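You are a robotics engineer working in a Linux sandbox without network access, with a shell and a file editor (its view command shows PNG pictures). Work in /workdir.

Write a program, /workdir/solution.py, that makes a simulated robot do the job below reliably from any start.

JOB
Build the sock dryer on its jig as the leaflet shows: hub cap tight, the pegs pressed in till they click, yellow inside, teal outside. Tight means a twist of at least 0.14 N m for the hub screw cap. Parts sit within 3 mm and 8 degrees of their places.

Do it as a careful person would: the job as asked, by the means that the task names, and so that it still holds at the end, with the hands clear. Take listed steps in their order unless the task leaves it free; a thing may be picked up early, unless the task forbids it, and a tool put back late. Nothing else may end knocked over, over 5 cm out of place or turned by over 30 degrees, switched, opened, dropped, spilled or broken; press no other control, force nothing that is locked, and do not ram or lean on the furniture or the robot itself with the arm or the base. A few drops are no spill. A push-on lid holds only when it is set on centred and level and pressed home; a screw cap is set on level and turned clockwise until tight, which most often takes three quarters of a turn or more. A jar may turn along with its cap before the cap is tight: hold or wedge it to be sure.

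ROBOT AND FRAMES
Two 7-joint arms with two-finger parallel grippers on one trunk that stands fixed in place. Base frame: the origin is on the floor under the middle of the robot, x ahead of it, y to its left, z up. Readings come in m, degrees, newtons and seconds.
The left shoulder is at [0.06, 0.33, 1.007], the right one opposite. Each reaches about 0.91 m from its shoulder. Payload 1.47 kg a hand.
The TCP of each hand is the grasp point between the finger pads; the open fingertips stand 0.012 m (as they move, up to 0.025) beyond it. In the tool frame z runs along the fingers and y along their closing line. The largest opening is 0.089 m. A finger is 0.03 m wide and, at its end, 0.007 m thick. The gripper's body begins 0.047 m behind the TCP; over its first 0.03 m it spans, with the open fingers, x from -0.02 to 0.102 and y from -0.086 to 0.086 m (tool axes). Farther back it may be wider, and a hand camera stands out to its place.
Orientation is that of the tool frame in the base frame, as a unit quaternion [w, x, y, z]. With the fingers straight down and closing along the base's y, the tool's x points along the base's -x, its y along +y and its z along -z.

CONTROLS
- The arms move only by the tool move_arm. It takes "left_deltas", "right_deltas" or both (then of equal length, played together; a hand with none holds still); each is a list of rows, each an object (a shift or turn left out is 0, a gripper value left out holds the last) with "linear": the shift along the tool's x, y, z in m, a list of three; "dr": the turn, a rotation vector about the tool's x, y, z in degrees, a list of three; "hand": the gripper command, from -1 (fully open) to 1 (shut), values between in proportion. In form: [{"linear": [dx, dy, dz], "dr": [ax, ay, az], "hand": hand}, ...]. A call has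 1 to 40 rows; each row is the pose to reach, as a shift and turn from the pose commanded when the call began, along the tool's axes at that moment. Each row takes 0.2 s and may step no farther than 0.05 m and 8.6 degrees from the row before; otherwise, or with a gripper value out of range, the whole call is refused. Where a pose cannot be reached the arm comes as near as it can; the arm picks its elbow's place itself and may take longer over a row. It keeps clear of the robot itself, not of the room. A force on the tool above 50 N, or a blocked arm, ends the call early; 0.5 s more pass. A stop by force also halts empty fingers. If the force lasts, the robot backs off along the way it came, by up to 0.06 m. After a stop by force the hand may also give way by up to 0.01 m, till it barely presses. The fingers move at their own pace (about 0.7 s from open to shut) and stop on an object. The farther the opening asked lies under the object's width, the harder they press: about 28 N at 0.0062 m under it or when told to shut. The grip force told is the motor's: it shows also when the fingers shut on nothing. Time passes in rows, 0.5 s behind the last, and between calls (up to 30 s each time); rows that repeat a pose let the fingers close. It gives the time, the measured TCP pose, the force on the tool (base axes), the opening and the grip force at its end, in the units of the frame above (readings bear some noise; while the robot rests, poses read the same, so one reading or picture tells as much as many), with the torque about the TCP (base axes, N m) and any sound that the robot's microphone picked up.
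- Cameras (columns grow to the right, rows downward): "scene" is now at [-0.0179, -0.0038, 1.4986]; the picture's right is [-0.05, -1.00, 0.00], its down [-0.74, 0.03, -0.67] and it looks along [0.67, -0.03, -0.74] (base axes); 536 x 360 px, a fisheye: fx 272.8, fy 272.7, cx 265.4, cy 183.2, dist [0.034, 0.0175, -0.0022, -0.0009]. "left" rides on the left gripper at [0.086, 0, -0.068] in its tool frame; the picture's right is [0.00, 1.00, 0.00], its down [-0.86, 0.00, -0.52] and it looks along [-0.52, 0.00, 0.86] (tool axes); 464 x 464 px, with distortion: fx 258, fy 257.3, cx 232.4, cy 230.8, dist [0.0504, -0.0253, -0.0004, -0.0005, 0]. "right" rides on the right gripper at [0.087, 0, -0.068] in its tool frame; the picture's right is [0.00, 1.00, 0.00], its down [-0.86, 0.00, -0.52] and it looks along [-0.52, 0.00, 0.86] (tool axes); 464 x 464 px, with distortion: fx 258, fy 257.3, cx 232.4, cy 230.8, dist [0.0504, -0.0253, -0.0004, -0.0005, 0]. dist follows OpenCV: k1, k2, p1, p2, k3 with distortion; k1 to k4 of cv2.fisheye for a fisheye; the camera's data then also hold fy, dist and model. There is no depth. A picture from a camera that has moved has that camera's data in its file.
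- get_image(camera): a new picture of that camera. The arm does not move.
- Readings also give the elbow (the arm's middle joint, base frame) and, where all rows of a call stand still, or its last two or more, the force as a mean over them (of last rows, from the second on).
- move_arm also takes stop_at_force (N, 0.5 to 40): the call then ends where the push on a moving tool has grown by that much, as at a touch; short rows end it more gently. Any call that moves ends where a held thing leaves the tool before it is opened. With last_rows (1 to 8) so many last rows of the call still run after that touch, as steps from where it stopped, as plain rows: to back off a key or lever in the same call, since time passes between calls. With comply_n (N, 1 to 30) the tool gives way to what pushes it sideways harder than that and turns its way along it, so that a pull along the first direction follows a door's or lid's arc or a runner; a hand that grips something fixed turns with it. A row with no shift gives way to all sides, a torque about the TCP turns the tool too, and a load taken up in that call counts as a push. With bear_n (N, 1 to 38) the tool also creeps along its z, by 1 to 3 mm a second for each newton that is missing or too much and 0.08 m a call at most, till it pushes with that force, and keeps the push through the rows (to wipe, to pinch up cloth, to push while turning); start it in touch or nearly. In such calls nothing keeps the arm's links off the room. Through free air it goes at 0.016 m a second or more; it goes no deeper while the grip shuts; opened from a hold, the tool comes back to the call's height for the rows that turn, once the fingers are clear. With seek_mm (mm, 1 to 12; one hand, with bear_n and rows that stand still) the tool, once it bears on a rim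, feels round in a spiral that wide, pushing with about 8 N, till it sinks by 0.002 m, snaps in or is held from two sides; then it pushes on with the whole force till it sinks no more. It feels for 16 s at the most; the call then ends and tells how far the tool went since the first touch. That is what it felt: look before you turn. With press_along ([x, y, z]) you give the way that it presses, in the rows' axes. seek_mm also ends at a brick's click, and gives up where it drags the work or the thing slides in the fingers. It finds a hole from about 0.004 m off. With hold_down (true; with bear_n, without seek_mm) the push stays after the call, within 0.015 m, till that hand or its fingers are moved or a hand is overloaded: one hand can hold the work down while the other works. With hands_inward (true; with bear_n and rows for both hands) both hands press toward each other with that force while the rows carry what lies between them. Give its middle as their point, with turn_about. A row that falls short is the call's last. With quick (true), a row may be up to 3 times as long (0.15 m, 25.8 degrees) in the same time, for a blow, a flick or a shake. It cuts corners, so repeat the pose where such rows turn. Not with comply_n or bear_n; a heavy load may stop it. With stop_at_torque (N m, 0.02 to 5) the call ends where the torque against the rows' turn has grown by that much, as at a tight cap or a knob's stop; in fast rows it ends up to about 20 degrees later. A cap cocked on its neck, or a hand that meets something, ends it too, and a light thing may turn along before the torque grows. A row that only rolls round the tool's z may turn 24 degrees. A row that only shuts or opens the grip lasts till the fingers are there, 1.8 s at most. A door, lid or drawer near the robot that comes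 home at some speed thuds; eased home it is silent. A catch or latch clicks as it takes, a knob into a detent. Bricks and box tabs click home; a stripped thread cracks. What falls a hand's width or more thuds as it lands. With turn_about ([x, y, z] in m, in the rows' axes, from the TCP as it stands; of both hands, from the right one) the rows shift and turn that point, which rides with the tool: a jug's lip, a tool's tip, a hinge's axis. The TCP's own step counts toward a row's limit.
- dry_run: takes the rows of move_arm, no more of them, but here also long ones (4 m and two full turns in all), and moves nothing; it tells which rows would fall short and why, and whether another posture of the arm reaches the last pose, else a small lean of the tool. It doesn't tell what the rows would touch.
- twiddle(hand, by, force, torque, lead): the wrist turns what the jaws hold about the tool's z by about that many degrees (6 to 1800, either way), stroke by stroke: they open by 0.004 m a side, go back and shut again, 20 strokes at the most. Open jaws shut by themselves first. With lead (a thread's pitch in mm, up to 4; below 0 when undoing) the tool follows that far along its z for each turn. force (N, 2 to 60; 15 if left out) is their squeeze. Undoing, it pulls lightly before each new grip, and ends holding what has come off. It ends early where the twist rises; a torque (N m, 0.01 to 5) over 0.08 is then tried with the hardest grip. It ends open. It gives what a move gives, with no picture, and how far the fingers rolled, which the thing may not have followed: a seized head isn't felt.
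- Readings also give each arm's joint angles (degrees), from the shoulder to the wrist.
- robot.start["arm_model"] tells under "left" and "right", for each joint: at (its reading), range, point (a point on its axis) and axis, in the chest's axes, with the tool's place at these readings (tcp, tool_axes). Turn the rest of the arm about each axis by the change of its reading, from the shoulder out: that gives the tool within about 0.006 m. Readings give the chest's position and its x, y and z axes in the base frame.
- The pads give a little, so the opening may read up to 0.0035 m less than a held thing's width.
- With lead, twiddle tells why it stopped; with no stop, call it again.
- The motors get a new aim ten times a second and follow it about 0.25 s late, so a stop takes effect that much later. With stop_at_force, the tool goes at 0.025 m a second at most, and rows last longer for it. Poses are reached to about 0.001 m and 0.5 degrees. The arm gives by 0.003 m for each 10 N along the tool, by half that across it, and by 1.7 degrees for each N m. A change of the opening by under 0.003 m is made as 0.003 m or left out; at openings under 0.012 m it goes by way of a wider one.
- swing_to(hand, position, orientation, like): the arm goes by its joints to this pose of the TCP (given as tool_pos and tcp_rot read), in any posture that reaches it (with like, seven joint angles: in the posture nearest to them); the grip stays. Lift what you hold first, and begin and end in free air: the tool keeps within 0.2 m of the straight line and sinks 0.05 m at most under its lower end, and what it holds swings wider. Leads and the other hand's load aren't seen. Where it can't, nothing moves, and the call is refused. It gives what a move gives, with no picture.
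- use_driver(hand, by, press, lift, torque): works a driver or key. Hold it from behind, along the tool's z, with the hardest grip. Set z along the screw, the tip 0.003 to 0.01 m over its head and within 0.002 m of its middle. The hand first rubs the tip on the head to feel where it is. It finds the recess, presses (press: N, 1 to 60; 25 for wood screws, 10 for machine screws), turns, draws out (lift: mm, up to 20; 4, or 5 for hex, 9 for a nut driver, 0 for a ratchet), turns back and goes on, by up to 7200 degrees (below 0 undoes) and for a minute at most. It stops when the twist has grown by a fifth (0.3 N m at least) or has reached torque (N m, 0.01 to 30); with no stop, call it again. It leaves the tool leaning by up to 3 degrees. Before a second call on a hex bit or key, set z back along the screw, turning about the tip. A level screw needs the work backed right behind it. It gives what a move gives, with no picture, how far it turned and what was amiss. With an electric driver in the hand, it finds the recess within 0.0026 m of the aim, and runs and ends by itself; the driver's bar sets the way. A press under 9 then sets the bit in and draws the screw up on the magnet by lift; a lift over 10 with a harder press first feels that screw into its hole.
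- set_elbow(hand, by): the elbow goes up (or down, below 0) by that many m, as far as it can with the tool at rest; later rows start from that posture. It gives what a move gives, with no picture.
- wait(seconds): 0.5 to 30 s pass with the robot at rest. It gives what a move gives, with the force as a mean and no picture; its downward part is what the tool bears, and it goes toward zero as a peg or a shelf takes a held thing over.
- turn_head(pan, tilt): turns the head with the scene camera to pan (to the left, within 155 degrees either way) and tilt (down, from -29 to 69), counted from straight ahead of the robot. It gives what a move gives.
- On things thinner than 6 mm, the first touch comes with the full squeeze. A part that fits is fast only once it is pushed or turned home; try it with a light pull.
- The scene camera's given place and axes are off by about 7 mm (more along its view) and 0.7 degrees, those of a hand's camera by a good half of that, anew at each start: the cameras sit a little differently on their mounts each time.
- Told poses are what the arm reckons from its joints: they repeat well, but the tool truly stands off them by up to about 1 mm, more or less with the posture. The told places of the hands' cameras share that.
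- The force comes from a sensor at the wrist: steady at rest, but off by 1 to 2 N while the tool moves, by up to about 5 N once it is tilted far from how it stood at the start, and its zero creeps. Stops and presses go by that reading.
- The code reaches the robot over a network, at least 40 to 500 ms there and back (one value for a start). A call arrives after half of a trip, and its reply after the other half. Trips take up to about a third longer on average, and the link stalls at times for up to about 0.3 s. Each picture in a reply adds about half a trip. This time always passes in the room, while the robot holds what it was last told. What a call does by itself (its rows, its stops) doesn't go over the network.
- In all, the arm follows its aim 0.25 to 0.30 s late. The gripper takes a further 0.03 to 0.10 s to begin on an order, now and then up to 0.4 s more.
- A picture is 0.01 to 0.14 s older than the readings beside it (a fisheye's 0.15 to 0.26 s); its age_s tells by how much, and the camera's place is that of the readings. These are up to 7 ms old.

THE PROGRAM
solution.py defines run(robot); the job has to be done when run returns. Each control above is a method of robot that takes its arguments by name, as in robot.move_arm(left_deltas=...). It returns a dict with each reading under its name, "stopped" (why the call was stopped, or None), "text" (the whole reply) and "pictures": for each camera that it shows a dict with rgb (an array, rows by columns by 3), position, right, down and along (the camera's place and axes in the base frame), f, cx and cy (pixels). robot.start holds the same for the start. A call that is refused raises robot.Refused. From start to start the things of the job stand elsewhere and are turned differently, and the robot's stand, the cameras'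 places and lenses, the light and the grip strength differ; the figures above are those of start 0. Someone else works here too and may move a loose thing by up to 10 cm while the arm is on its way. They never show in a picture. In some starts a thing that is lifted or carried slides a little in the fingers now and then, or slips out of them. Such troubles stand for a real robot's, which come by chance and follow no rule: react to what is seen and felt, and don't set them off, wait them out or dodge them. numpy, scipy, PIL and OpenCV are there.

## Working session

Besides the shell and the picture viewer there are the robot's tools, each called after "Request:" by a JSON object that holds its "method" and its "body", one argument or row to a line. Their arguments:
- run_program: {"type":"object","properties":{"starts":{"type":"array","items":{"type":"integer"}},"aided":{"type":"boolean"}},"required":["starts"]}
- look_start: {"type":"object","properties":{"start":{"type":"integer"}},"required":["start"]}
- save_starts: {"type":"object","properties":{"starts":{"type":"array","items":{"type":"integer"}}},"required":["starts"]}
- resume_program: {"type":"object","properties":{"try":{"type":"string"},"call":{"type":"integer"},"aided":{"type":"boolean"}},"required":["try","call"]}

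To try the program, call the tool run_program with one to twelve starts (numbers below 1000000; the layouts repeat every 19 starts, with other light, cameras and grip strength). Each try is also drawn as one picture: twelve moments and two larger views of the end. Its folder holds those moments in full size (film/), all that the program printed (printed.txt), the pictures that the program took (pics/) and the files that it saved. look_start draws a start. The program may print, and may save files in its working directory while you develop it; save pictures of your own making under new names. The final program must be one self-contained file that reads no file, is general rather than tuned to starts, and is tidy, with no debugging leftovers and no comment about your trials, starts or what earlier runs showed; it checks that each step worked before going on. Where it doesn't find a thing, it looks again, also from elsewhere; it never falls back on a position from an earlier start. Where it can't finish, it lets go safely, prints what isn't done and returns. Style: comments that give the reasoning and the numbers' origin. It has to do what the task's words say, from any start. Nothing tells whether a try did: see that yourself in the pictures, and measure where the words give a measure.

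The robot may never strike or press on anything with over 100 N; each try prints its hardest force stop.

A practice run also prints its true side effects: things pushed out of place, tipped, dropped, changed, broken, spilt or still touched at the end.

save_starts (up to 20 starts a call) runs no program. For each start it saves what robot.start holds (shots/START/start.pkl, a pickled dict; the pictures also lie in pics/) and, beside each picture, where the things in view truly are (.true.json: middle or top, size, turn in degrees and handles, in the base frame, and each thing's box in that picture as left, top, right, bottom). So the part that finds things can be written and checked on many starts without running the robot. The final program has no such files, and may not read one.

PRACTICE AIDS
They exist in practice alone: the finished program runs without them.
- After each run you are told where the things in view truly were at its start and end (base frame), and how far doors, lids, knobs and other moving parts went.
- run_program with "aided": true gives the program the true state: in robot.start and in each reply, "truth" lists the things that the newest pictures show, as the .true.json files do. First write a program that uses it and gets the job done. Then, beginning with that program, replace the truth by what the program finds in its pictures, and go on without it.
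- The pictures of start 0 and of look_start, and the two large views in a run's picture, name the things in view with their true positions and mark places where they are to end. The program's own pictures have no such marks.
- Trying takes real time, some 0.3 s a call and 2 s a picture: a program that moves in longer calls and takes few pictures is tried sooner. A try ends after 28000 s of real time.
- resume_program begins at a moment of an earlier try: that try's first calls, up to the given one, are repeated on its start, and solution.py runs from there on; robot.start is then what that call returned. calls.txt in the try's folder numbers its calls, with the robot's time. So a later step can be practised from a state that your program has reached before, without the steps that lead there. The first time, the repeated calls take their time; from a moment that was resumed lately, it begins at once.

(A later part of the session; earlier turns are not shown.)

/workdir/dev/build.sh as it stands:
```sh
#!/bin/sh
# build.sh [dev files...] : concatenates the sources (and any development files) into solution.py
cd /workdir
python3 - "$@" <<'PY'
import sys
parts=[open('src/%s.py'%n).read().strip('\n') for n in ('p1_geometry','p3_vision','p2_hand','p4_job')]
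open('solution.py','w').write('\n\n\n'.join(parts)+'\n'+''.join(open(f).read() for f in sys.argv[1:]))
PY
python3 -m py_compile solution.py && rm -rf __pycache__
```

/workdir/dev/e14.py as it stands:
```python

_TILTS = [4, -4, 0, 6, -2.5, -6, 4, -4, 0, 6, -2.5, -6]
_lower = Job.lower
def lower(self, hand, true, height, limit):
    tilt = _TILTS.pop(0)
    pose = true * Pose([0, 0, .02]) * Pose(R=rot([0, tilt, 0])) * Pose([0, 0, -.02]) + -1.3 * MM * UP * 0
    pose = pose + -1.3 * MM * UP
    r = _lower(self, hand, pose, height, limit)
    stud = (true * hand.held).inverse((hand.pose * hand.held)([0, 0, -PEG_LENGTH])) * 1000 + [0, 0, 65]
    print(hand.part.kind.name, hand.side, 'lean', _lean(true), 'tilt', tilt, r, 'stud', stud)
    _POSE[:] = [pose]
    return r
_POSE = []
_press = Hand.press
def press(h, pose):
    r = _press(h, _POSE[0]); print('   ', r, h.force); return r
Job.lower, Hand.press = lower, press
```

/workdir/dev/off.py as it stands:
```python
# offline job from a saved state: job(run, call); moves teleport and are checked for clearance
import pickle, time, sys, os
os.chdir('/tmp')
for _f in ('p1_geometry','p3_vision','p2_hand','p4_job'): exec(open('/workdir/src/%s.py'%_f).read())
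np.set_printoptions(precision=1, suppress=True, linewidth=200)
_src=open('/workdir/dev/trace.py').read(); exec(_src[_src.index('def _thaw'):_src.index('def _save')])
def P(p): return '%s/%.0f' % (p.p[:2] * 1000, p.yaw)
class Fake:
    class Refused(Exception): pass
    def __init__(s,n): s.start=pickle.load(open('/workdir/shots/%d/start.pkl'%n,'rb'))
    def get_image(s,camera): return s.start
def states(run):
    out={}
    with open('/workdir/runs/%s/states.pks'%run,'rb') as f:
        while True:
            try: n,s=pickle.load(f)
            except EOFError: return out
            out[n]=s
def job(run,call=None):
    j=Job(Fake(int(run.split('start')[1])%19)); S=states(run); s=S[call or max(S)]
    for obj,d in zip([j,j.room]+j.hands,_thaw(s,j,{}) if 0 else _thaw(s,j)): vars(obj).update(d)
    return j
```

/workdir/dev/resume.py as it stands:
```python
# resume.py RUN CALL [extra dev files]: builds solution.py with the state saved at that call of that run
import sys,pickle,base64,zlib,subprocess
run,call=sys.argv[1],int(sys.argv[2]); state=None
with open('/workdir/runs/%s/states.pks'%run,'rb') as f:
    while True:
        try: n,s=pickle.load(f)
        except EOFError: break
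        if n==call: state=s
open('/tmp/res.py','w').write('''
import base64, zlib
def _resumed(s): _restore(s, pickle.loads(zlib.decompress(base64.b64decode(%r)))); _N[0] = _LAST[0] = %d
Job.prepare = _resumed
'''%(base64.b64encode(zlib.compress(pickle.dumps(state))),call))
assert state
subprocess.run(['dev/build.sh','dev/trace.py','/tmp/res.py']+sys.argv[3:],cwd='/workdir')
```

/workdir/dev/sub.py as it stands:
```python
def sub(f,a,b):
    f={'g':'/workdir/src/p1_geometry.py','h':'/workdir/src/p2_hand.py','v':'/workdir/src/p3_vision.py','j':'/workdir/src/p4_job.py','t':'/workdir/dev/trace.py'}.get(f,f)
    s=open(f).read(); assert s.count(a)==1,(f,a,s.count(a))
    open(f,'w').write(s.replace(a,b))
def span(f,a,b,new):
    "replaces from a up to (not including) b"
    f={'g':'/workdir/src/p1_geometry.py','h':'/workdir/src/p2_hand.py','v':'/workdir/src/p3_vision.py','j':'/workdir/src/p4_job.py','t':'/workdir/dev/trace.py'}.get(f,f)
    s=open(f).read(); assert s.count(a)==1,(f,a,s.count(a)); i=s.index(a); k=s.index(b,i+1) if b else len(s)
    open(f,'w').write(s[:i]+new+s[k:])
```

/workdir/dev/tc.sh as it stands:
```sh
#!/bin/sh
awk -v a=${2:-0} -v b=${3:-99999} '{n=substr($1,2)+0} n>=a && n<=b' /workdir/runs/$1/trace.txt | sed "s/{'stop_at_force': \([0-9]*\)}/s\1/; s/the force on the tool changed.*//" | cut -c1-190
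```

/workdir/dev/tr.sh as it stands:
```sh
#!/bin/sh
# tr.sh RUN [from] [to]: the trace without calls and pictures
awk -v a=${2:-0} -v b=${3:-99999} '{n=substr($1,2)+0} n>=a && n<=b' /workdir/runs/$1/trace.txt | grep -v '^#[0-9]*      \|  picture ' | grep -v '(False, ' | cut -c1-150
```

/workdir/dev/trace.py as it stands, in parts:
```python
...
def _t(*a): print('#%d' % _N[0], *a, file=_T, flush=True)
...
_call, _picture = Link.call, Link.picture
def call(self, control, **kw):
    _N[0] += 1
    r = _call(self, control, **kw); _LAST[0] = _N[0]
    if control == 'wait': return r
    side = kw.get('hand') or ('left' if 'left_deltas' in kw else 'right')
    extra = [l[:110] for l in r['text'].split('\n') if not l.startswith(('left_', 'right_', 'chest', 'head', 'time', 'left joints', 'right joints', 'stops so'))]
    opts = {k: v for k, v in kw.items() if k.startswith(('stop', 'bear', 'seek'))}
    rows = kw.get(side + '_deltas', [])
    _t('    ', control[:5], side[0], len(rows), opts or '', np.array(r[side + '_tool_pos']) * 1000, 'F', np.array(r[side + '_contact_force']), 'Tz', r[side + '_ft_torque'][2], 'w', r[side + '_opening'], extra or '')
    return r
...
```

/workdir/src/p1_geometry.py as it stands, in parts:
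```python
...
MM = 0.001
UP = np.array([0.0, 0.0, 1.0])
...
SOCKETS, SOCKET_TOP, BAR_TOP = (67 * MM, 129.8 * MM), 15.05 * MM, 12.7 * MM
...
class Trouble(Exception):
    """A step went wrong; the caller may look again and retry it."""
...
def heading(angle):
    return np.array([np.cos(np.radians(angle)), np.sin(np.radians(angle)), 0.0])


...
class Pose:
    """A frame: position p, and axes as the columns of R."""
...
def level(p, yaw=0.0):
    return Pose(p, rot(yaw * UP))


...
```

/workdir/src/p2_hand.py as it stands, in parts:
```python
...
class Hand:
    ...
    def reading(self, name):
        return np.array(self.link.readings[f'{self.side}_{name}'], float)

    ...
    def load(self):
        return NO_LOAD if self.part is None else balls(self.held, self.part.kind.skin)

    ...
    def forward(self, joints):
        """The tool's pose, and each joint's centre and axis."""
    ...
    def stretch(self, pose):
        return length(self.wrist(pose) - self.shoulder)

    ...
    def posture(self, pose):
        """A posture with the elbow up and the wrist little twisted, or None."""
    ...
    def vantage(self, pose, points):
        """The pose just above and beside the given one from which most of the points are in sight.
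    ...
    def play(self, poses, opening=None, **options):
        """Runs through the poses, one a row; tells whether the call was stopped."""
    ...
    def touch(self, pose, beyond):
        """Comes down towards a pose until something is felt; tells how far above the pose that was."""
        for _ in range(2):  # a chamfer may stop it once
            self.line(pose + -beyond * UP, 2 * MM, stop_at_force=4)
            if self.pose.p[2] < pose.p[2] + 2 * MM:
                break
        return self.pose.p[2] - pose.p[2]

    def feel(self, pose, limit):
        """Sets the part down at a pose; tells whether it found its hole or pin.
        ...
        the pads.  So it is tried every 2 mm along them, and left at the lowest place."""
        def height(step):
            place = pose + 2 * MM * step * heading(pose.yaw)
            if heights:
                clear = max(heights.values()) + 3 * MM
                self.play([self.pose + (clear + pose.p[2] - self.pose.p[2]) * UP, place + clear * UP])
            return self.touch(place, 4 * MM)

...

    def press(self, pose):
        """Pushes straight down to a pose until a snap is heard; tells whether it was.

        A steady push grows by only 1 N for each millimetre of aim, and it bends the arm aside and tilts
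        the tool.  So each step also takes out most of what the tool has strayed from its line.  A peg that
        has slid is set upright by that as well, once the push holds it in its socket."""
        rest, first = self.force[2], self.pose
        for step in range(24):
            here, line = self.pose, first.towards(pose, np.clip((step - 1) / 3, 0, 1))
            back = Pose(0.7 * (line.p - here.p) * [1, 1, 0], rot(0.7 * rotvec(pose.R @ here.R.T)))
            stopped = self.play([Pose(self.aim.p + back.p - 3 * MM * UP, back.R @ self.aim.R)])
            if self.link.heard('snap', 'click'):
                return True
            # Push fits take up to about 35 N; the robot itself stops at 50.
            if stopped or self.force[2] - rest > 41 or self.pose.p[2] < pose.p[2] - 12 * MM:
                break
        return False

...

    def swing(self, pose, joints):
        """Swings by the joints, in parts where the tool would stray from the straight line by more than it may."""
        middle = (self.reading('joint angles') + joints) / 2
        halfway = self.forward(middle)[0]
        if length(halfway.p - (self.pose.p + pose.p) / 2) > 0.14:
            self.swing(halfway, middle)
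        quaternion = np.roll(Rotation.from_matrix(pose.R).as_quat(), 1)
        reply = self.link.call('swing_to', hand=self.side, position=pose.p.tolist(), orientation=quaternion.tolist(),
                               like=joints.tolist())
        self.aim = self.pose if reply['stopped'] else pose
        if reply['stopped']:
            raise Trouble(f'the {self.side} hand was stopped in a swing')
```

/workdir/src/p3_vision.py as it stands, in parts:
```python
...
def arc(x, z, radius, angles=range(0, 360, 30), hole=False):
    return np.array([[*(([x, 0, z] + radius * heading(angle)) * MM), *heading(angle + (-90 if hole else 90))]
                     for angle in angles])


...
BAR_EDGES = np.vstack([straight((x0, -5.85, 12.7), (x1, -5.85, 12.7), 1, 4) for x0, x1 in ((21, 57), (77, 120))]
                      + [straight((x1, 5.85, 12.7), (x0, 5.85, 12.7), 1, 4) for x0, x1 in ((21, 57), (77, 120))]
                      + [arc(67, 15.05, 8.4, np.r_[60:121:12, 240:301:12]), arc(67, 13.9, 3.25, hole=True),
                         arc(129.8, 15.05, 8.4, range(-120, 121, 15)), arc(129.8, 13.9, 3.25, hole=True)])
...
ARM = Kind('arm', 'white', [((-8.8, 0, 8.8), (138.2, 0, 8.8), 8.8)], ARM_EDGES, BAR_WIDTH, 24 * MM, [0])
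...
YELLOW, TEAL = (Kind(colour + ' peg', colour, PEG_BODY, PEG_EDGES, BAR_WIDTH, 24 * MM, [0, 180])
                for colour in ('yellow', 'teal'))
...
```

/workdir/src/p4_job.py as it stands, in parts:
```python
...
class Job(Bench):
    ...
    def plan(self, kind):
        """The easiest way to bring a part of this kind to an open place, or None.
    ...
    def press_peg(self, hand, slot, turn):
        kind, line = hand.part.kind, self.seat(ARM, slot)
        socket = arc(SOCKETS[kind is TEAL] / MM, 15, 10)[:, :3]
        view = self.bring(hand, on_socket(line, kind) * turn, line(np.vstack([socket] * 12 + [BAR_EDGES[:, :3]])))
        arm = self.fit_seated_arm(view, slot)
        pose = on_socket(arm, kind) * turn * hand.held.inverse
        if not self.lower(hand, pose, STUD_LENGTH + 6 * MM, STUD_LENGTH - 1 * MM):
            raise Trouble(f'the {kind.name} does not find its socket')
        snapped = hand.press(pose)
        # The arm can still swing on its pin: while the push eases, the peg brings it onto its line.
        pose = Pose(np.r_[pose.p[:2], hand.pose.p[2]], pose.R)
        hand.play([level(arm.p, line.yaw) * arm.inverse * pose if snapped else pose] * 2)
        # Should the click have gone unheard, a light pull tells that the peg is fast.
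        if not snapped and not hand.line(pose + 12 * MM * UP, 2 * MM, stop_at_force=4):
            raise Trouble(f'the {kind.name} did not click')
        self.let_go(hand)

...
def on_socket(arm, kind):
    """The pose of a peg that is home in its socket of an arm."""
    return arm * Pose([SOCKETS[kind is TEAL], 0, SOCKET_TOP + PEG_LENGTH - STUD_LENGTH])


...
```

Request:
{"method": "resume_program", "body": {
  "try": "019_start0",
  "call": 308
}}

```text
start 0: the program ran to its end; ended at 1732 s after 586 calls; force stops 0; side effects: sd teal2 is still touched; picture: runs/026_start0/film.png
truly, at the start (base frame, m): sock dryer arm middle [0.555, 0.327, 0.739], turned 78.0 degrees; sock dryer arm middle [0.614, 0.26, 0.739], turned 85.0 degrees; sock dryer arm middle [0.663, 0.357, 0.739], turned 92.0 degrees; sock dryer arm middle [0.729, 0.306, 0.739], turned 90.0 degrees; sock dryer arm middle [0.775, 0.288, 0.739], turned 86.0 degrees; sock dryer arm middle [0.831, 0.285, 0.739], turned 77.0 degrees; yellow sock peg middle [0.604, -0.228, 0.767], turned 0.0 degrees; teal sock peg middle [0.712, -0.228, 0.767], turned 0.0 degrees; yellow sock peg middle [0.604, -0.27, 0.767], turned 0.0 degrees; teal sock peg middle [0.712, -0.27, 0.767], turned 0.0 degrees; yellow sock peg middle [0.604, -0.312, 0.767], turned 0.0 degrees; teal sock peg middle [0.712, -0.312, 0.767], turned 0.0 degrees; yellow sock peg middle [0.658, -0.228, 0.767], turned 0.0 degrees; teal sock peg middle [0.766, -0.228, 0.767], turned 0.0 degrees; yellow sock peg middle [0.658, -0.27, 0.767], turned 0.0 degrees; teal sock peg middle [0.766, -0.27, 0.767], turned 0.0 degrees
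truly, at the end (base frame, m): sock dryer arm middle [0.708, -0.061, 0.817], turned -91.0 degrees; sock dryer arm middle [0.712, 0.118, 0.817], turned 88.0 degrees; sock dryer arm middle [0.787, 0.073, 0.817], turned 30.0 degrees; sock dryer arm middle [0.632, 0.072, 0.817], turned 150.0 degrees; sock dryer arm middle [0.632, -0.018, 0.817], turned -150.0 degrees; sock dryer arm middle [0.788, -0.016, 0.817], turned -29.0 degrees; yellow sock peg middle [0.79, 0.075, 0.846], turned 30.0 degrees; teal sock peg middle [0.712, -0.228, 0.767], turned 0.0 degrees; yellow sock peg middle [0.79, -0.017, 0.846], turned -30.0 degrees; teal sock peg middle [0.712, -0.27, 0.767], turned 0.0 degrees; yellow sock peg middle [0.712, 0.121, 0.846], turned 89.0 degrees; teal sock peg middle [0.713, -0.311, 0.86], turned -1.0 degrees; yellow sock peg middle [0.63, -0.019, 0.846], turned 30.0 degrees; teal sock peg middle [0.766, -0.228, 0.767], turned 0.0 degrees; yellow sock peg middle [0.628, 0.074, 0.846], turned -31.0 degrees; teal sock peg middle [0.766, -0.27, 0.767], turned 0.0 degrees
yellow peg right lean 48 tilt 4 True stud [1.6 0.4 8.3]
    True [ 2.6 -2.3 25.2]
yellow peg right lean 48 tilt -4 True stud [0.  0.1 8.1]
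    True [ 3.8 -4.1 22.4]
yellow peg right lean 36 tilt 0 True stud [-2.1 -0.5 10.2]
    False [-0.3 -0.3  2.2]
Looking again, as the yellow peg did not click.
yellow peg right lean 42 tilt 6 True stud [1.3 0.1 8. ]
    True [ 1.6  0.9 19.7]
yellow peg right lean 9 tilt -2.5 True stud [-0.8 -0.3  7.8]
    True [1.2 2.3 9.8]
yellow peg right lean 6 tilt -6 True stud [2.1 0.2 8.3]
    True [ 6.2 -4.1 20.7]
yellow peg right lean 0 tilt 4 True stud [ 1.2 -0.   5.8]
    True [-4.9 -4.  12. ]
Looking again, as swing_to was refused: it found no way there; nothing moved.
Looking again, as swing_to was refused: it found no way there; nothing moved.
Looking again, as swing_to was refused: it found no way there; nothing moved.
Looking again, as swing_to was refused: it found no way there; nothing moved.
Looking again, as swing_to was refused: it found no way there; nothing moved.
Giving up, as swing_to was refused: it found no way there; nothing moved.
```

```bash
cd /workdir; dev/tr.sh 026_start0 | grep -E "touch|plan|TROUBLE|press" | awk '{ if ($2=="touch") printf "%s ", $4; else print "\n" $0 }' | grep -v '^$' | cut -c1-150 | head -42; n=$(dev/tr.sh 026_start0 | grep -m1 "swing_to was" | cut -d' ' -f1 | tr -d '#'); dev/tc.sh 026_start0 $((n-4)) $((n+2)) | cut -c1-130
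```

```text
#308 plan -> ('yellow peg', 'right', '[ 603.8 -311.9  799.7]/-0.2', 'slot 90', 'yaw -0', 'lean', 48, 0)
11.5 12.0 9.8 9.9 9.9 
#353 press -> (True, 'dz 0.8', array([ 2.6, -2.3, 25.2]))
#357 plan -> ('yellow peg', 'right', '[ 603.8 -269.8  799.9]/-0.3', 'slot -30', 'yaw -0', 'lean', 48, 0)
10.9 10.8 11.2 8.8 
#397 press -> (True, 'dz 0.3', array([ 3.8, -4.1, 22.4]))
#401 plan -> ('yellow peg', 'right', '[ 603.8 -228.   799.7]/-0.2', 'slot 30', 'yaw -0', 'lean', 36, 0)
9.6 9.4 9.2 9.3 9.8 9.7 11.4 11.5 
#453 fit_one TROUBLE the yellow peg did not click
-0.1 
#485 plan -> ('yellow peg', 'right', '[ 603.4 -228.3  799.8]/0.1', 'slot 30', 'yaw 0', 'lean', 42, 0)
12.2 12.4 11.9 12.3 10.0 10.1 9.9 
#536 press -> (True, 'dz 1.6', array([ 1.6,  0.9, 19.7]))
#540 plan -> ('yellow peg', 'right', '[ 657.8 -311.9  799.7]/0.2', 'slot -90', 'yaw 0', 'lean', 9, 180)
9.0 
#564 press -> (True, 'dz 1.9', array([1.2, 2.3, 9.8]))
#568 plan -> ('yellow peg', 'right', '[ 657.8 -269.9  799.6]/-0.2', 'slot 150', 'yaw -0', 'lean', 6, 180)
11.5 11.5 11.6 9.5 9.1 9.5 9.2 
#614 press -> (True, 'dz 0.1', array([ 6.2, -4.1, 20.7]))
#618 plan -> ('yellow peg', 'right', '[ 657.8 -228.   799.6]/-0.1', 'slot -150', 'yaw -0', 'lean', 0, 180)
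10.3 11.0 7.0 
#648 press -> (True, 'dz 1.7', array([-4.9, -4. , 12. ]))
#652 plan -> ('teal peg', 'right', '[ 711.9 -311.5  799.7]/1.4', 'slot 90', 'yaw 1', 'lean', 60, 0)
#664 fit_one TROUBLE swing_to was refused: it found no way there; nothing moved
-0.2 
#692 plan -> ('teal peg', 'right', '[ 712.1 -311.6  799.7]/0.8', 'slot 90', 'yaw 1', 'lean', 60, 0)
#707 fit_one TROUBLE swing_to was refused: it found no way there; nothing moved
9.5 10.0 -0.0 
#742 plan -> ('teal peg', 'right', '[ 711.2 -311.   799.6]/-0.2', 'slot 90', 'yaw -0', 'lean', 60, 0)
#757 fit_one TROUBLE swing_to was refused: it found no way there; nothing moved
0.0 
#785 plan -> ('teal peg', 'right', '[ 711.7 -311.   799.6]/1.2', 'slot 90', 'yaw 1', 'lean', 60, 0)
#800 fit_one TROUBLE swing_to was refused: it found no way there; nothing moved
0.1 
#828 plan -> ('teal peg', 'right', '[ 712.4 -311.3  799.7]/-0.1', 'slot 90', 'yaw -0', 'lean', 60, 0)
#843 fit_one TROUBLE swing_to was refused: it found no way there; nothing moved
8.9 10.0 0.1 
#877 plan -> ('teal peg', 'right', '[ 711.  -310.7  799.7]/1.1', 'slot 90', 'yaw 1', 'lean', 60, 0)
#892 fit_one TROUBLE swing_to was refused: it found no way there; nothing moved
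#660      move_ r 6 s6 [ 698.7 -312.5  833.1] F [-0.4 -0.2 -0.4] Tz 0.03 w 0.0119 
#662   picture right
#662 hold [0. 0. 0.] [0. 0. 0.]
#663      move_ r 3  [ 698.4 -312.3  897.5] F [-0.3 -0.8  0. ] Tz 0.11 w 0.0119 
#664 fit_one TROUBLE swing_to was refused: it found no way there; nothing moved
#665      move_ r 3  [ 699.3 -311.8  838.2] F [-0.3 -0.9 -0.5] Tz 0.13 w 0.0119 
#666      move_ r 3 s6 [ 698.7 -311.6  825.5] F [-0.5 -0.4 -0.1] Tz 0.07 w 0.0119 
```

```bash
cd /workdir; cat > /tmp/e.py <<'E'
exec(open('/workdir/dev/sub.py').read())
span('h','        def height(step):','    def press(self','''        heights, step = {}, 0
        for _ in range(12):
            heights[step] = self.touch(pose + 2 * MM * step * heading(pose.yaw), 4 * MM)
            if heights[step] < limit:
                return True
            # Touches repeat to 0.4 mm, and a chamfer lets a part down by 1.5 mm.
            best = min(heights, key=heights.get)
            found = max(heights.values()) - heights[best] > 0.9 * MM
            untried = [other for other in ((best - 1, best + 1) if found else (1, -1, 2, -2, 3, -3))
                       if other not in heights]
            if not untried and (not found or heights[step] < heights[best] + 0.3 * MM):
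                return found
            step, clear = (untried + [best])[0], (max(heights.values()) + 4 * MM) * UP
            self.play([Pose(np.r_[self.pose.p[:2], pose.p[2]], pose.R) + clear] * 3)
            self.play([pose + 2 * MM * step * heading(pose.yaw) + clear + rise * UP for rise in (3 * MM, 0)])
        return False

''')
sub('t',"    r = _call(self, control, **kw); _LAST[0] = _N[0]\n","""    try: r = _call(self, control, **kw)
    except Trouble:
        if control == 'swing_to': _t('REFUSED', np.array(kw['position']) * 1000, np.array(kw['like']), 'from', np.array(self.readings[kw['hand'] + '_joint angles']))
        raise
    _LAST[0] = _N[0]
""")
E
python3 /tmp/e.py
cat > /tmp/t.py <<'E'
exec(open('/workdir/dev/off.py').read())
S=states('026_start0'); print(list(S)); j=job('026_start0',[n for n in S if n>640][0]); pl=j.plan(TEAL); h=pl.hand
h.part,h.held=pl.part,pl.held
L={}
with open('/workdir/runs/026_start0/log.pks','rb') as f:
    while True:
        try: n,p,r=pickle.load(f)
        except EOFError: break
        L[int(n)]=r
j.link.readings=L[662]; print(h.reading('joint angles'), j.hands[0].reading('joint angles'), j.hands[0].pose.p, h.limits.T)
line=j.seat(ARM,pl.slot); socket = arc(SOCKETS[1] / MM, 15, 10)[:, :3]
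seat=on_socket(line,TEAL)*level([0,0,0],pl.turn)
v=h.vantage(seat*h.held.inverse,line(np.vstack([socket] * 12 + [BAR_EDGES[:, :3]])))
for pose in (seat*h.held.inverse,v):
    q=h.posture(pose); print(pose.p*1000,pose.yaw,q,h.stretch(pose)*1000,h.forward(q)[1][[3,5]]*1000)
a=h.reading('joint angles')
for s in np.linspace(0,1,6): print(h.forward(a+s*(q-a))[0].p*1000)
E
python3 /tmp/t.py
```

```text
[308, 357, 401, 484, 540, 568, 618, 652, 691, 741, 784, 827, 876]
[  4.5  39.2  -1.1 126.2   5.3 -45.6  -0.9] [-59.9 -28.9  -0.1 129.3  -0.1  79.9  -0.1] [0.2 0.6 1.1] [[-175. -116. -175.   -3. -175.  -95. -175.]
 [ 175.  118.  175.  181.  175.  178.  175.]]
[710.  171.1 883. ] 90.05847266481163 [ 26.8  71.6   0.1  37.4  65.8  57.9 -94.6] 640.2196095644844 [[ 322.9 -197.2 1049.7]
 [ 634.5  -39.7 1011.7]]
[660.1 121.  928. ] 90.05847266481163 [  25.2   46.     0.1   73.6   72.1   55.4 -107.2] 574.4951232474622 [[ 283.7 -224.8 1172.8]
 [ 587.6  -81.6 1070.8]]
[ 698.3 -312.8  832.4]
[ 728.8 -294.8  806.2]
[ 741.2 -236.4  789.5]
[ 736.7 -136.3  794.9]
[711.9  -7.8 838.1]
[660.1 121.  928. ]
```

```bash
cd /workdir; cat > /tmp/e.py <<'E'
exec(open('/workdir/dev/sub.py').read())
span('h','    def swing(self, pose, joints):',None,'''    def swing(self, pose, joints, halvings=3):
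        """Swings by the joints.  The robot refuses wide arcs; these are made in halves."""
        quaternion = np.roll(Rotation.from_matrix(pose.R).as_quat(), 1)
        try:
            reply = self.link.call('swing_to', hand=self.side, position=pose.p.tolist(),
                                   orientation=quaternion.tolist(), like=joints.tolist())
        except Trouble:
            if not halvings:
                raise
            middle = (self.reading('joint angles') + joints) / 2
            self.swing(self.forward(middle)[0], middle, halvings - 1)
            return self.swing(pose, joints, halvings - 1)
        self.aim = self.pose if reply['stopped'] else pose
        if reply['stopped']:
            raise Trouble(f'the {self.side} hand was stopped in a swing')
''')
sub('dev/e14.py',"_TILTS = [4, -4, 0, 6, -2.5, -6, 4, -4, 0, 6, -2.5, -6]","_TILTS = [0, -4, 0, 5, 0, -5, 4, -4, 0, 6, -2.5, -6]")
E
python3 /tmp/e.py; python3 dev/resume.py 026_start0 652 dev/e14.py; tail -3 runs/026_start0/calls.txt; grep -n " 65[0-3] \|^65[0-3] " runs/026_start0/calls.txt
```

```text
886 1728.8 s wait
887 1729.4 s get_image
888 1731.5 s move_arm
650:650 1242.8 s move_arm
651:651 1244.2 s move_arm
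652:652 1245.9 s move_arm
653:653 1247.5 s move_arm
```

Request:
{"method": "resume_program", "body": {
  "try": "026_start0",
  "call": 652
}}

```text
start 0: the program ran to its end; ended at 1628 s after 230 calls; force stops 0; side effects: none; picture: runs/027_start0/film.png
truly, at the start (base frame, m): sock dryer arm middle [0.555, 0.327, 0.739], turned 78.0 degrees; sock dryer arm middle [0.614, 0.26, 0.739], turned 85.0 degrees; sock dryer arm middle [0.663, 0.357, 0.739], turned 92.0 degrees; sock dryer arm middle [0.729, 0.306, 0.739], turned 90.0 degrees; sock dryer arm middle [0.775, 0.288, 0.739], turned 86.0 degrees; sock dryer arm middle [0.831, 0.285, 0.739], turned 77.0 degrees; yellow sock peg middle [0.604, -0.228, 0.767], turned 0.0 degrees; teal sock peg middle [0.712, -0.228, 0.767], turned 0.0 degrees; yellow sock peg middle [0.604, -0.27, 0.767], turned 0.0 degrees; teal sock peg middle [0.712, -0.27, 0.767], turned 0.0 degrees; yellow sock peg middle [0.604, -0.312, 0.767], turned 0.0 degrees; teal sock peg middle [0.712, -0.312, 0.767], turned 0.0 degrees; yellow sock peg middle [0.658, -0.228, 0.767], turned 0.0 degrees; teal sock peg middle [0.766, -0.228, 0.767], turned 0.0 degrees; yellow sock peg middle [0.658, -0.27, 0.767], turned 0.0 degrees; teal sock peg middle [0.766, -0.27, 0.767], turned 0.0 degrees
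truly, at the end (base frame, m): sock dryer arm middle [0.708, -0.061, 0.817], turned -91.0 degrees; sock dryer arm middle [0.709, 0.118, 0.817], turned 90.0 degrees; sock dryer arm middle [0.787, 0.074, 0.817], turned 31.0 degrees; sock dryer arm middle [0.631, 0.073, 0.817], turned 150.0 degrees; sock dryer arm middle [0.631, -0.017, 0.817], turned -150.0 degrees; sock dryer arm middle [0.787, -0.017, 0.817], turned -30.0 degrees; yellow sock peg middle [0.789, 0.075, 0.846], turned 30.0 degrees; teal sock peg middle [0.843, 0.107, 0.846], turned 30.0 degrees; yellow sock peg middle [0.789, -0.018, 0.846], turned -30.0 degrees; teal sock peg middle [0.843, -0.049, 0.846], turned -30.0 degrees; yellow sock peg middle [0.709, 0.12, 0.846], turned 91.0 degrees; teal sock peg middle [0.708, 0.183, 0.846], turned 90.0 degrees; yellow sock peg middle [0.629, -0.018, 0.846], turned 29.0 degrees; teal sock peg middle [0.574, -0.05, 0.846], turned 30.0 degrees; yellow sock peg middle [0.628, 0.074, 0.846], turned -30.0 degrees; teal sock peg middle [0.574, 0.105, 0.846], turned -30.0 degrees
teal peg right lean 60 tilt 0 True stud [-0.9  1.4  7.9]
    True [-1.5 -1.1 13.5]
teal peg right lean 57 tilt -4 True stud [-1.3  0.1  7.7]
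    True [ 5.1 -2.3 13.6]
teal peg right lean 57 tilt 0 True stud [ 0.7 -0.3  7.7]
    True [ 1.  -0.5 14.5]
teal peg right lean 3 tilt 5 True stud [ 1.2 -0.4  7.1]
    True [-1.6 -3.5 12.1]
teal peg right lean 3 tilt 0 True stud [-0.2  1.   7. ]
    True [ 1.1  0.1 14.5]
teal peg right lean 3 tilt -5 True stud [-1.2 -0.   7.4]
    True [ 2.3  0.8 13.2]
```

```bash
cd /workdir
cat > /tmp/e.py <<'E'
exec(open('/workdir/dev/sub.py').read())
sub('j',"level(arm.p, line.yaw) * arm.inverse * pose if snapped","line * arm.inverse * pose if snapped")
E
python3 /tmp/e.py; dev/build.sh dev/trace.py; python3 - <<'E'
import cv2
im=cv2.imread('/workdir/runs/027_start0/film.png'); print(im.shape); h=im.shape[0]
cv2.imwrite('/tmp/v.png',im[int(h*0.55):])
E
```

```text
(1000, 1280, 3)
```

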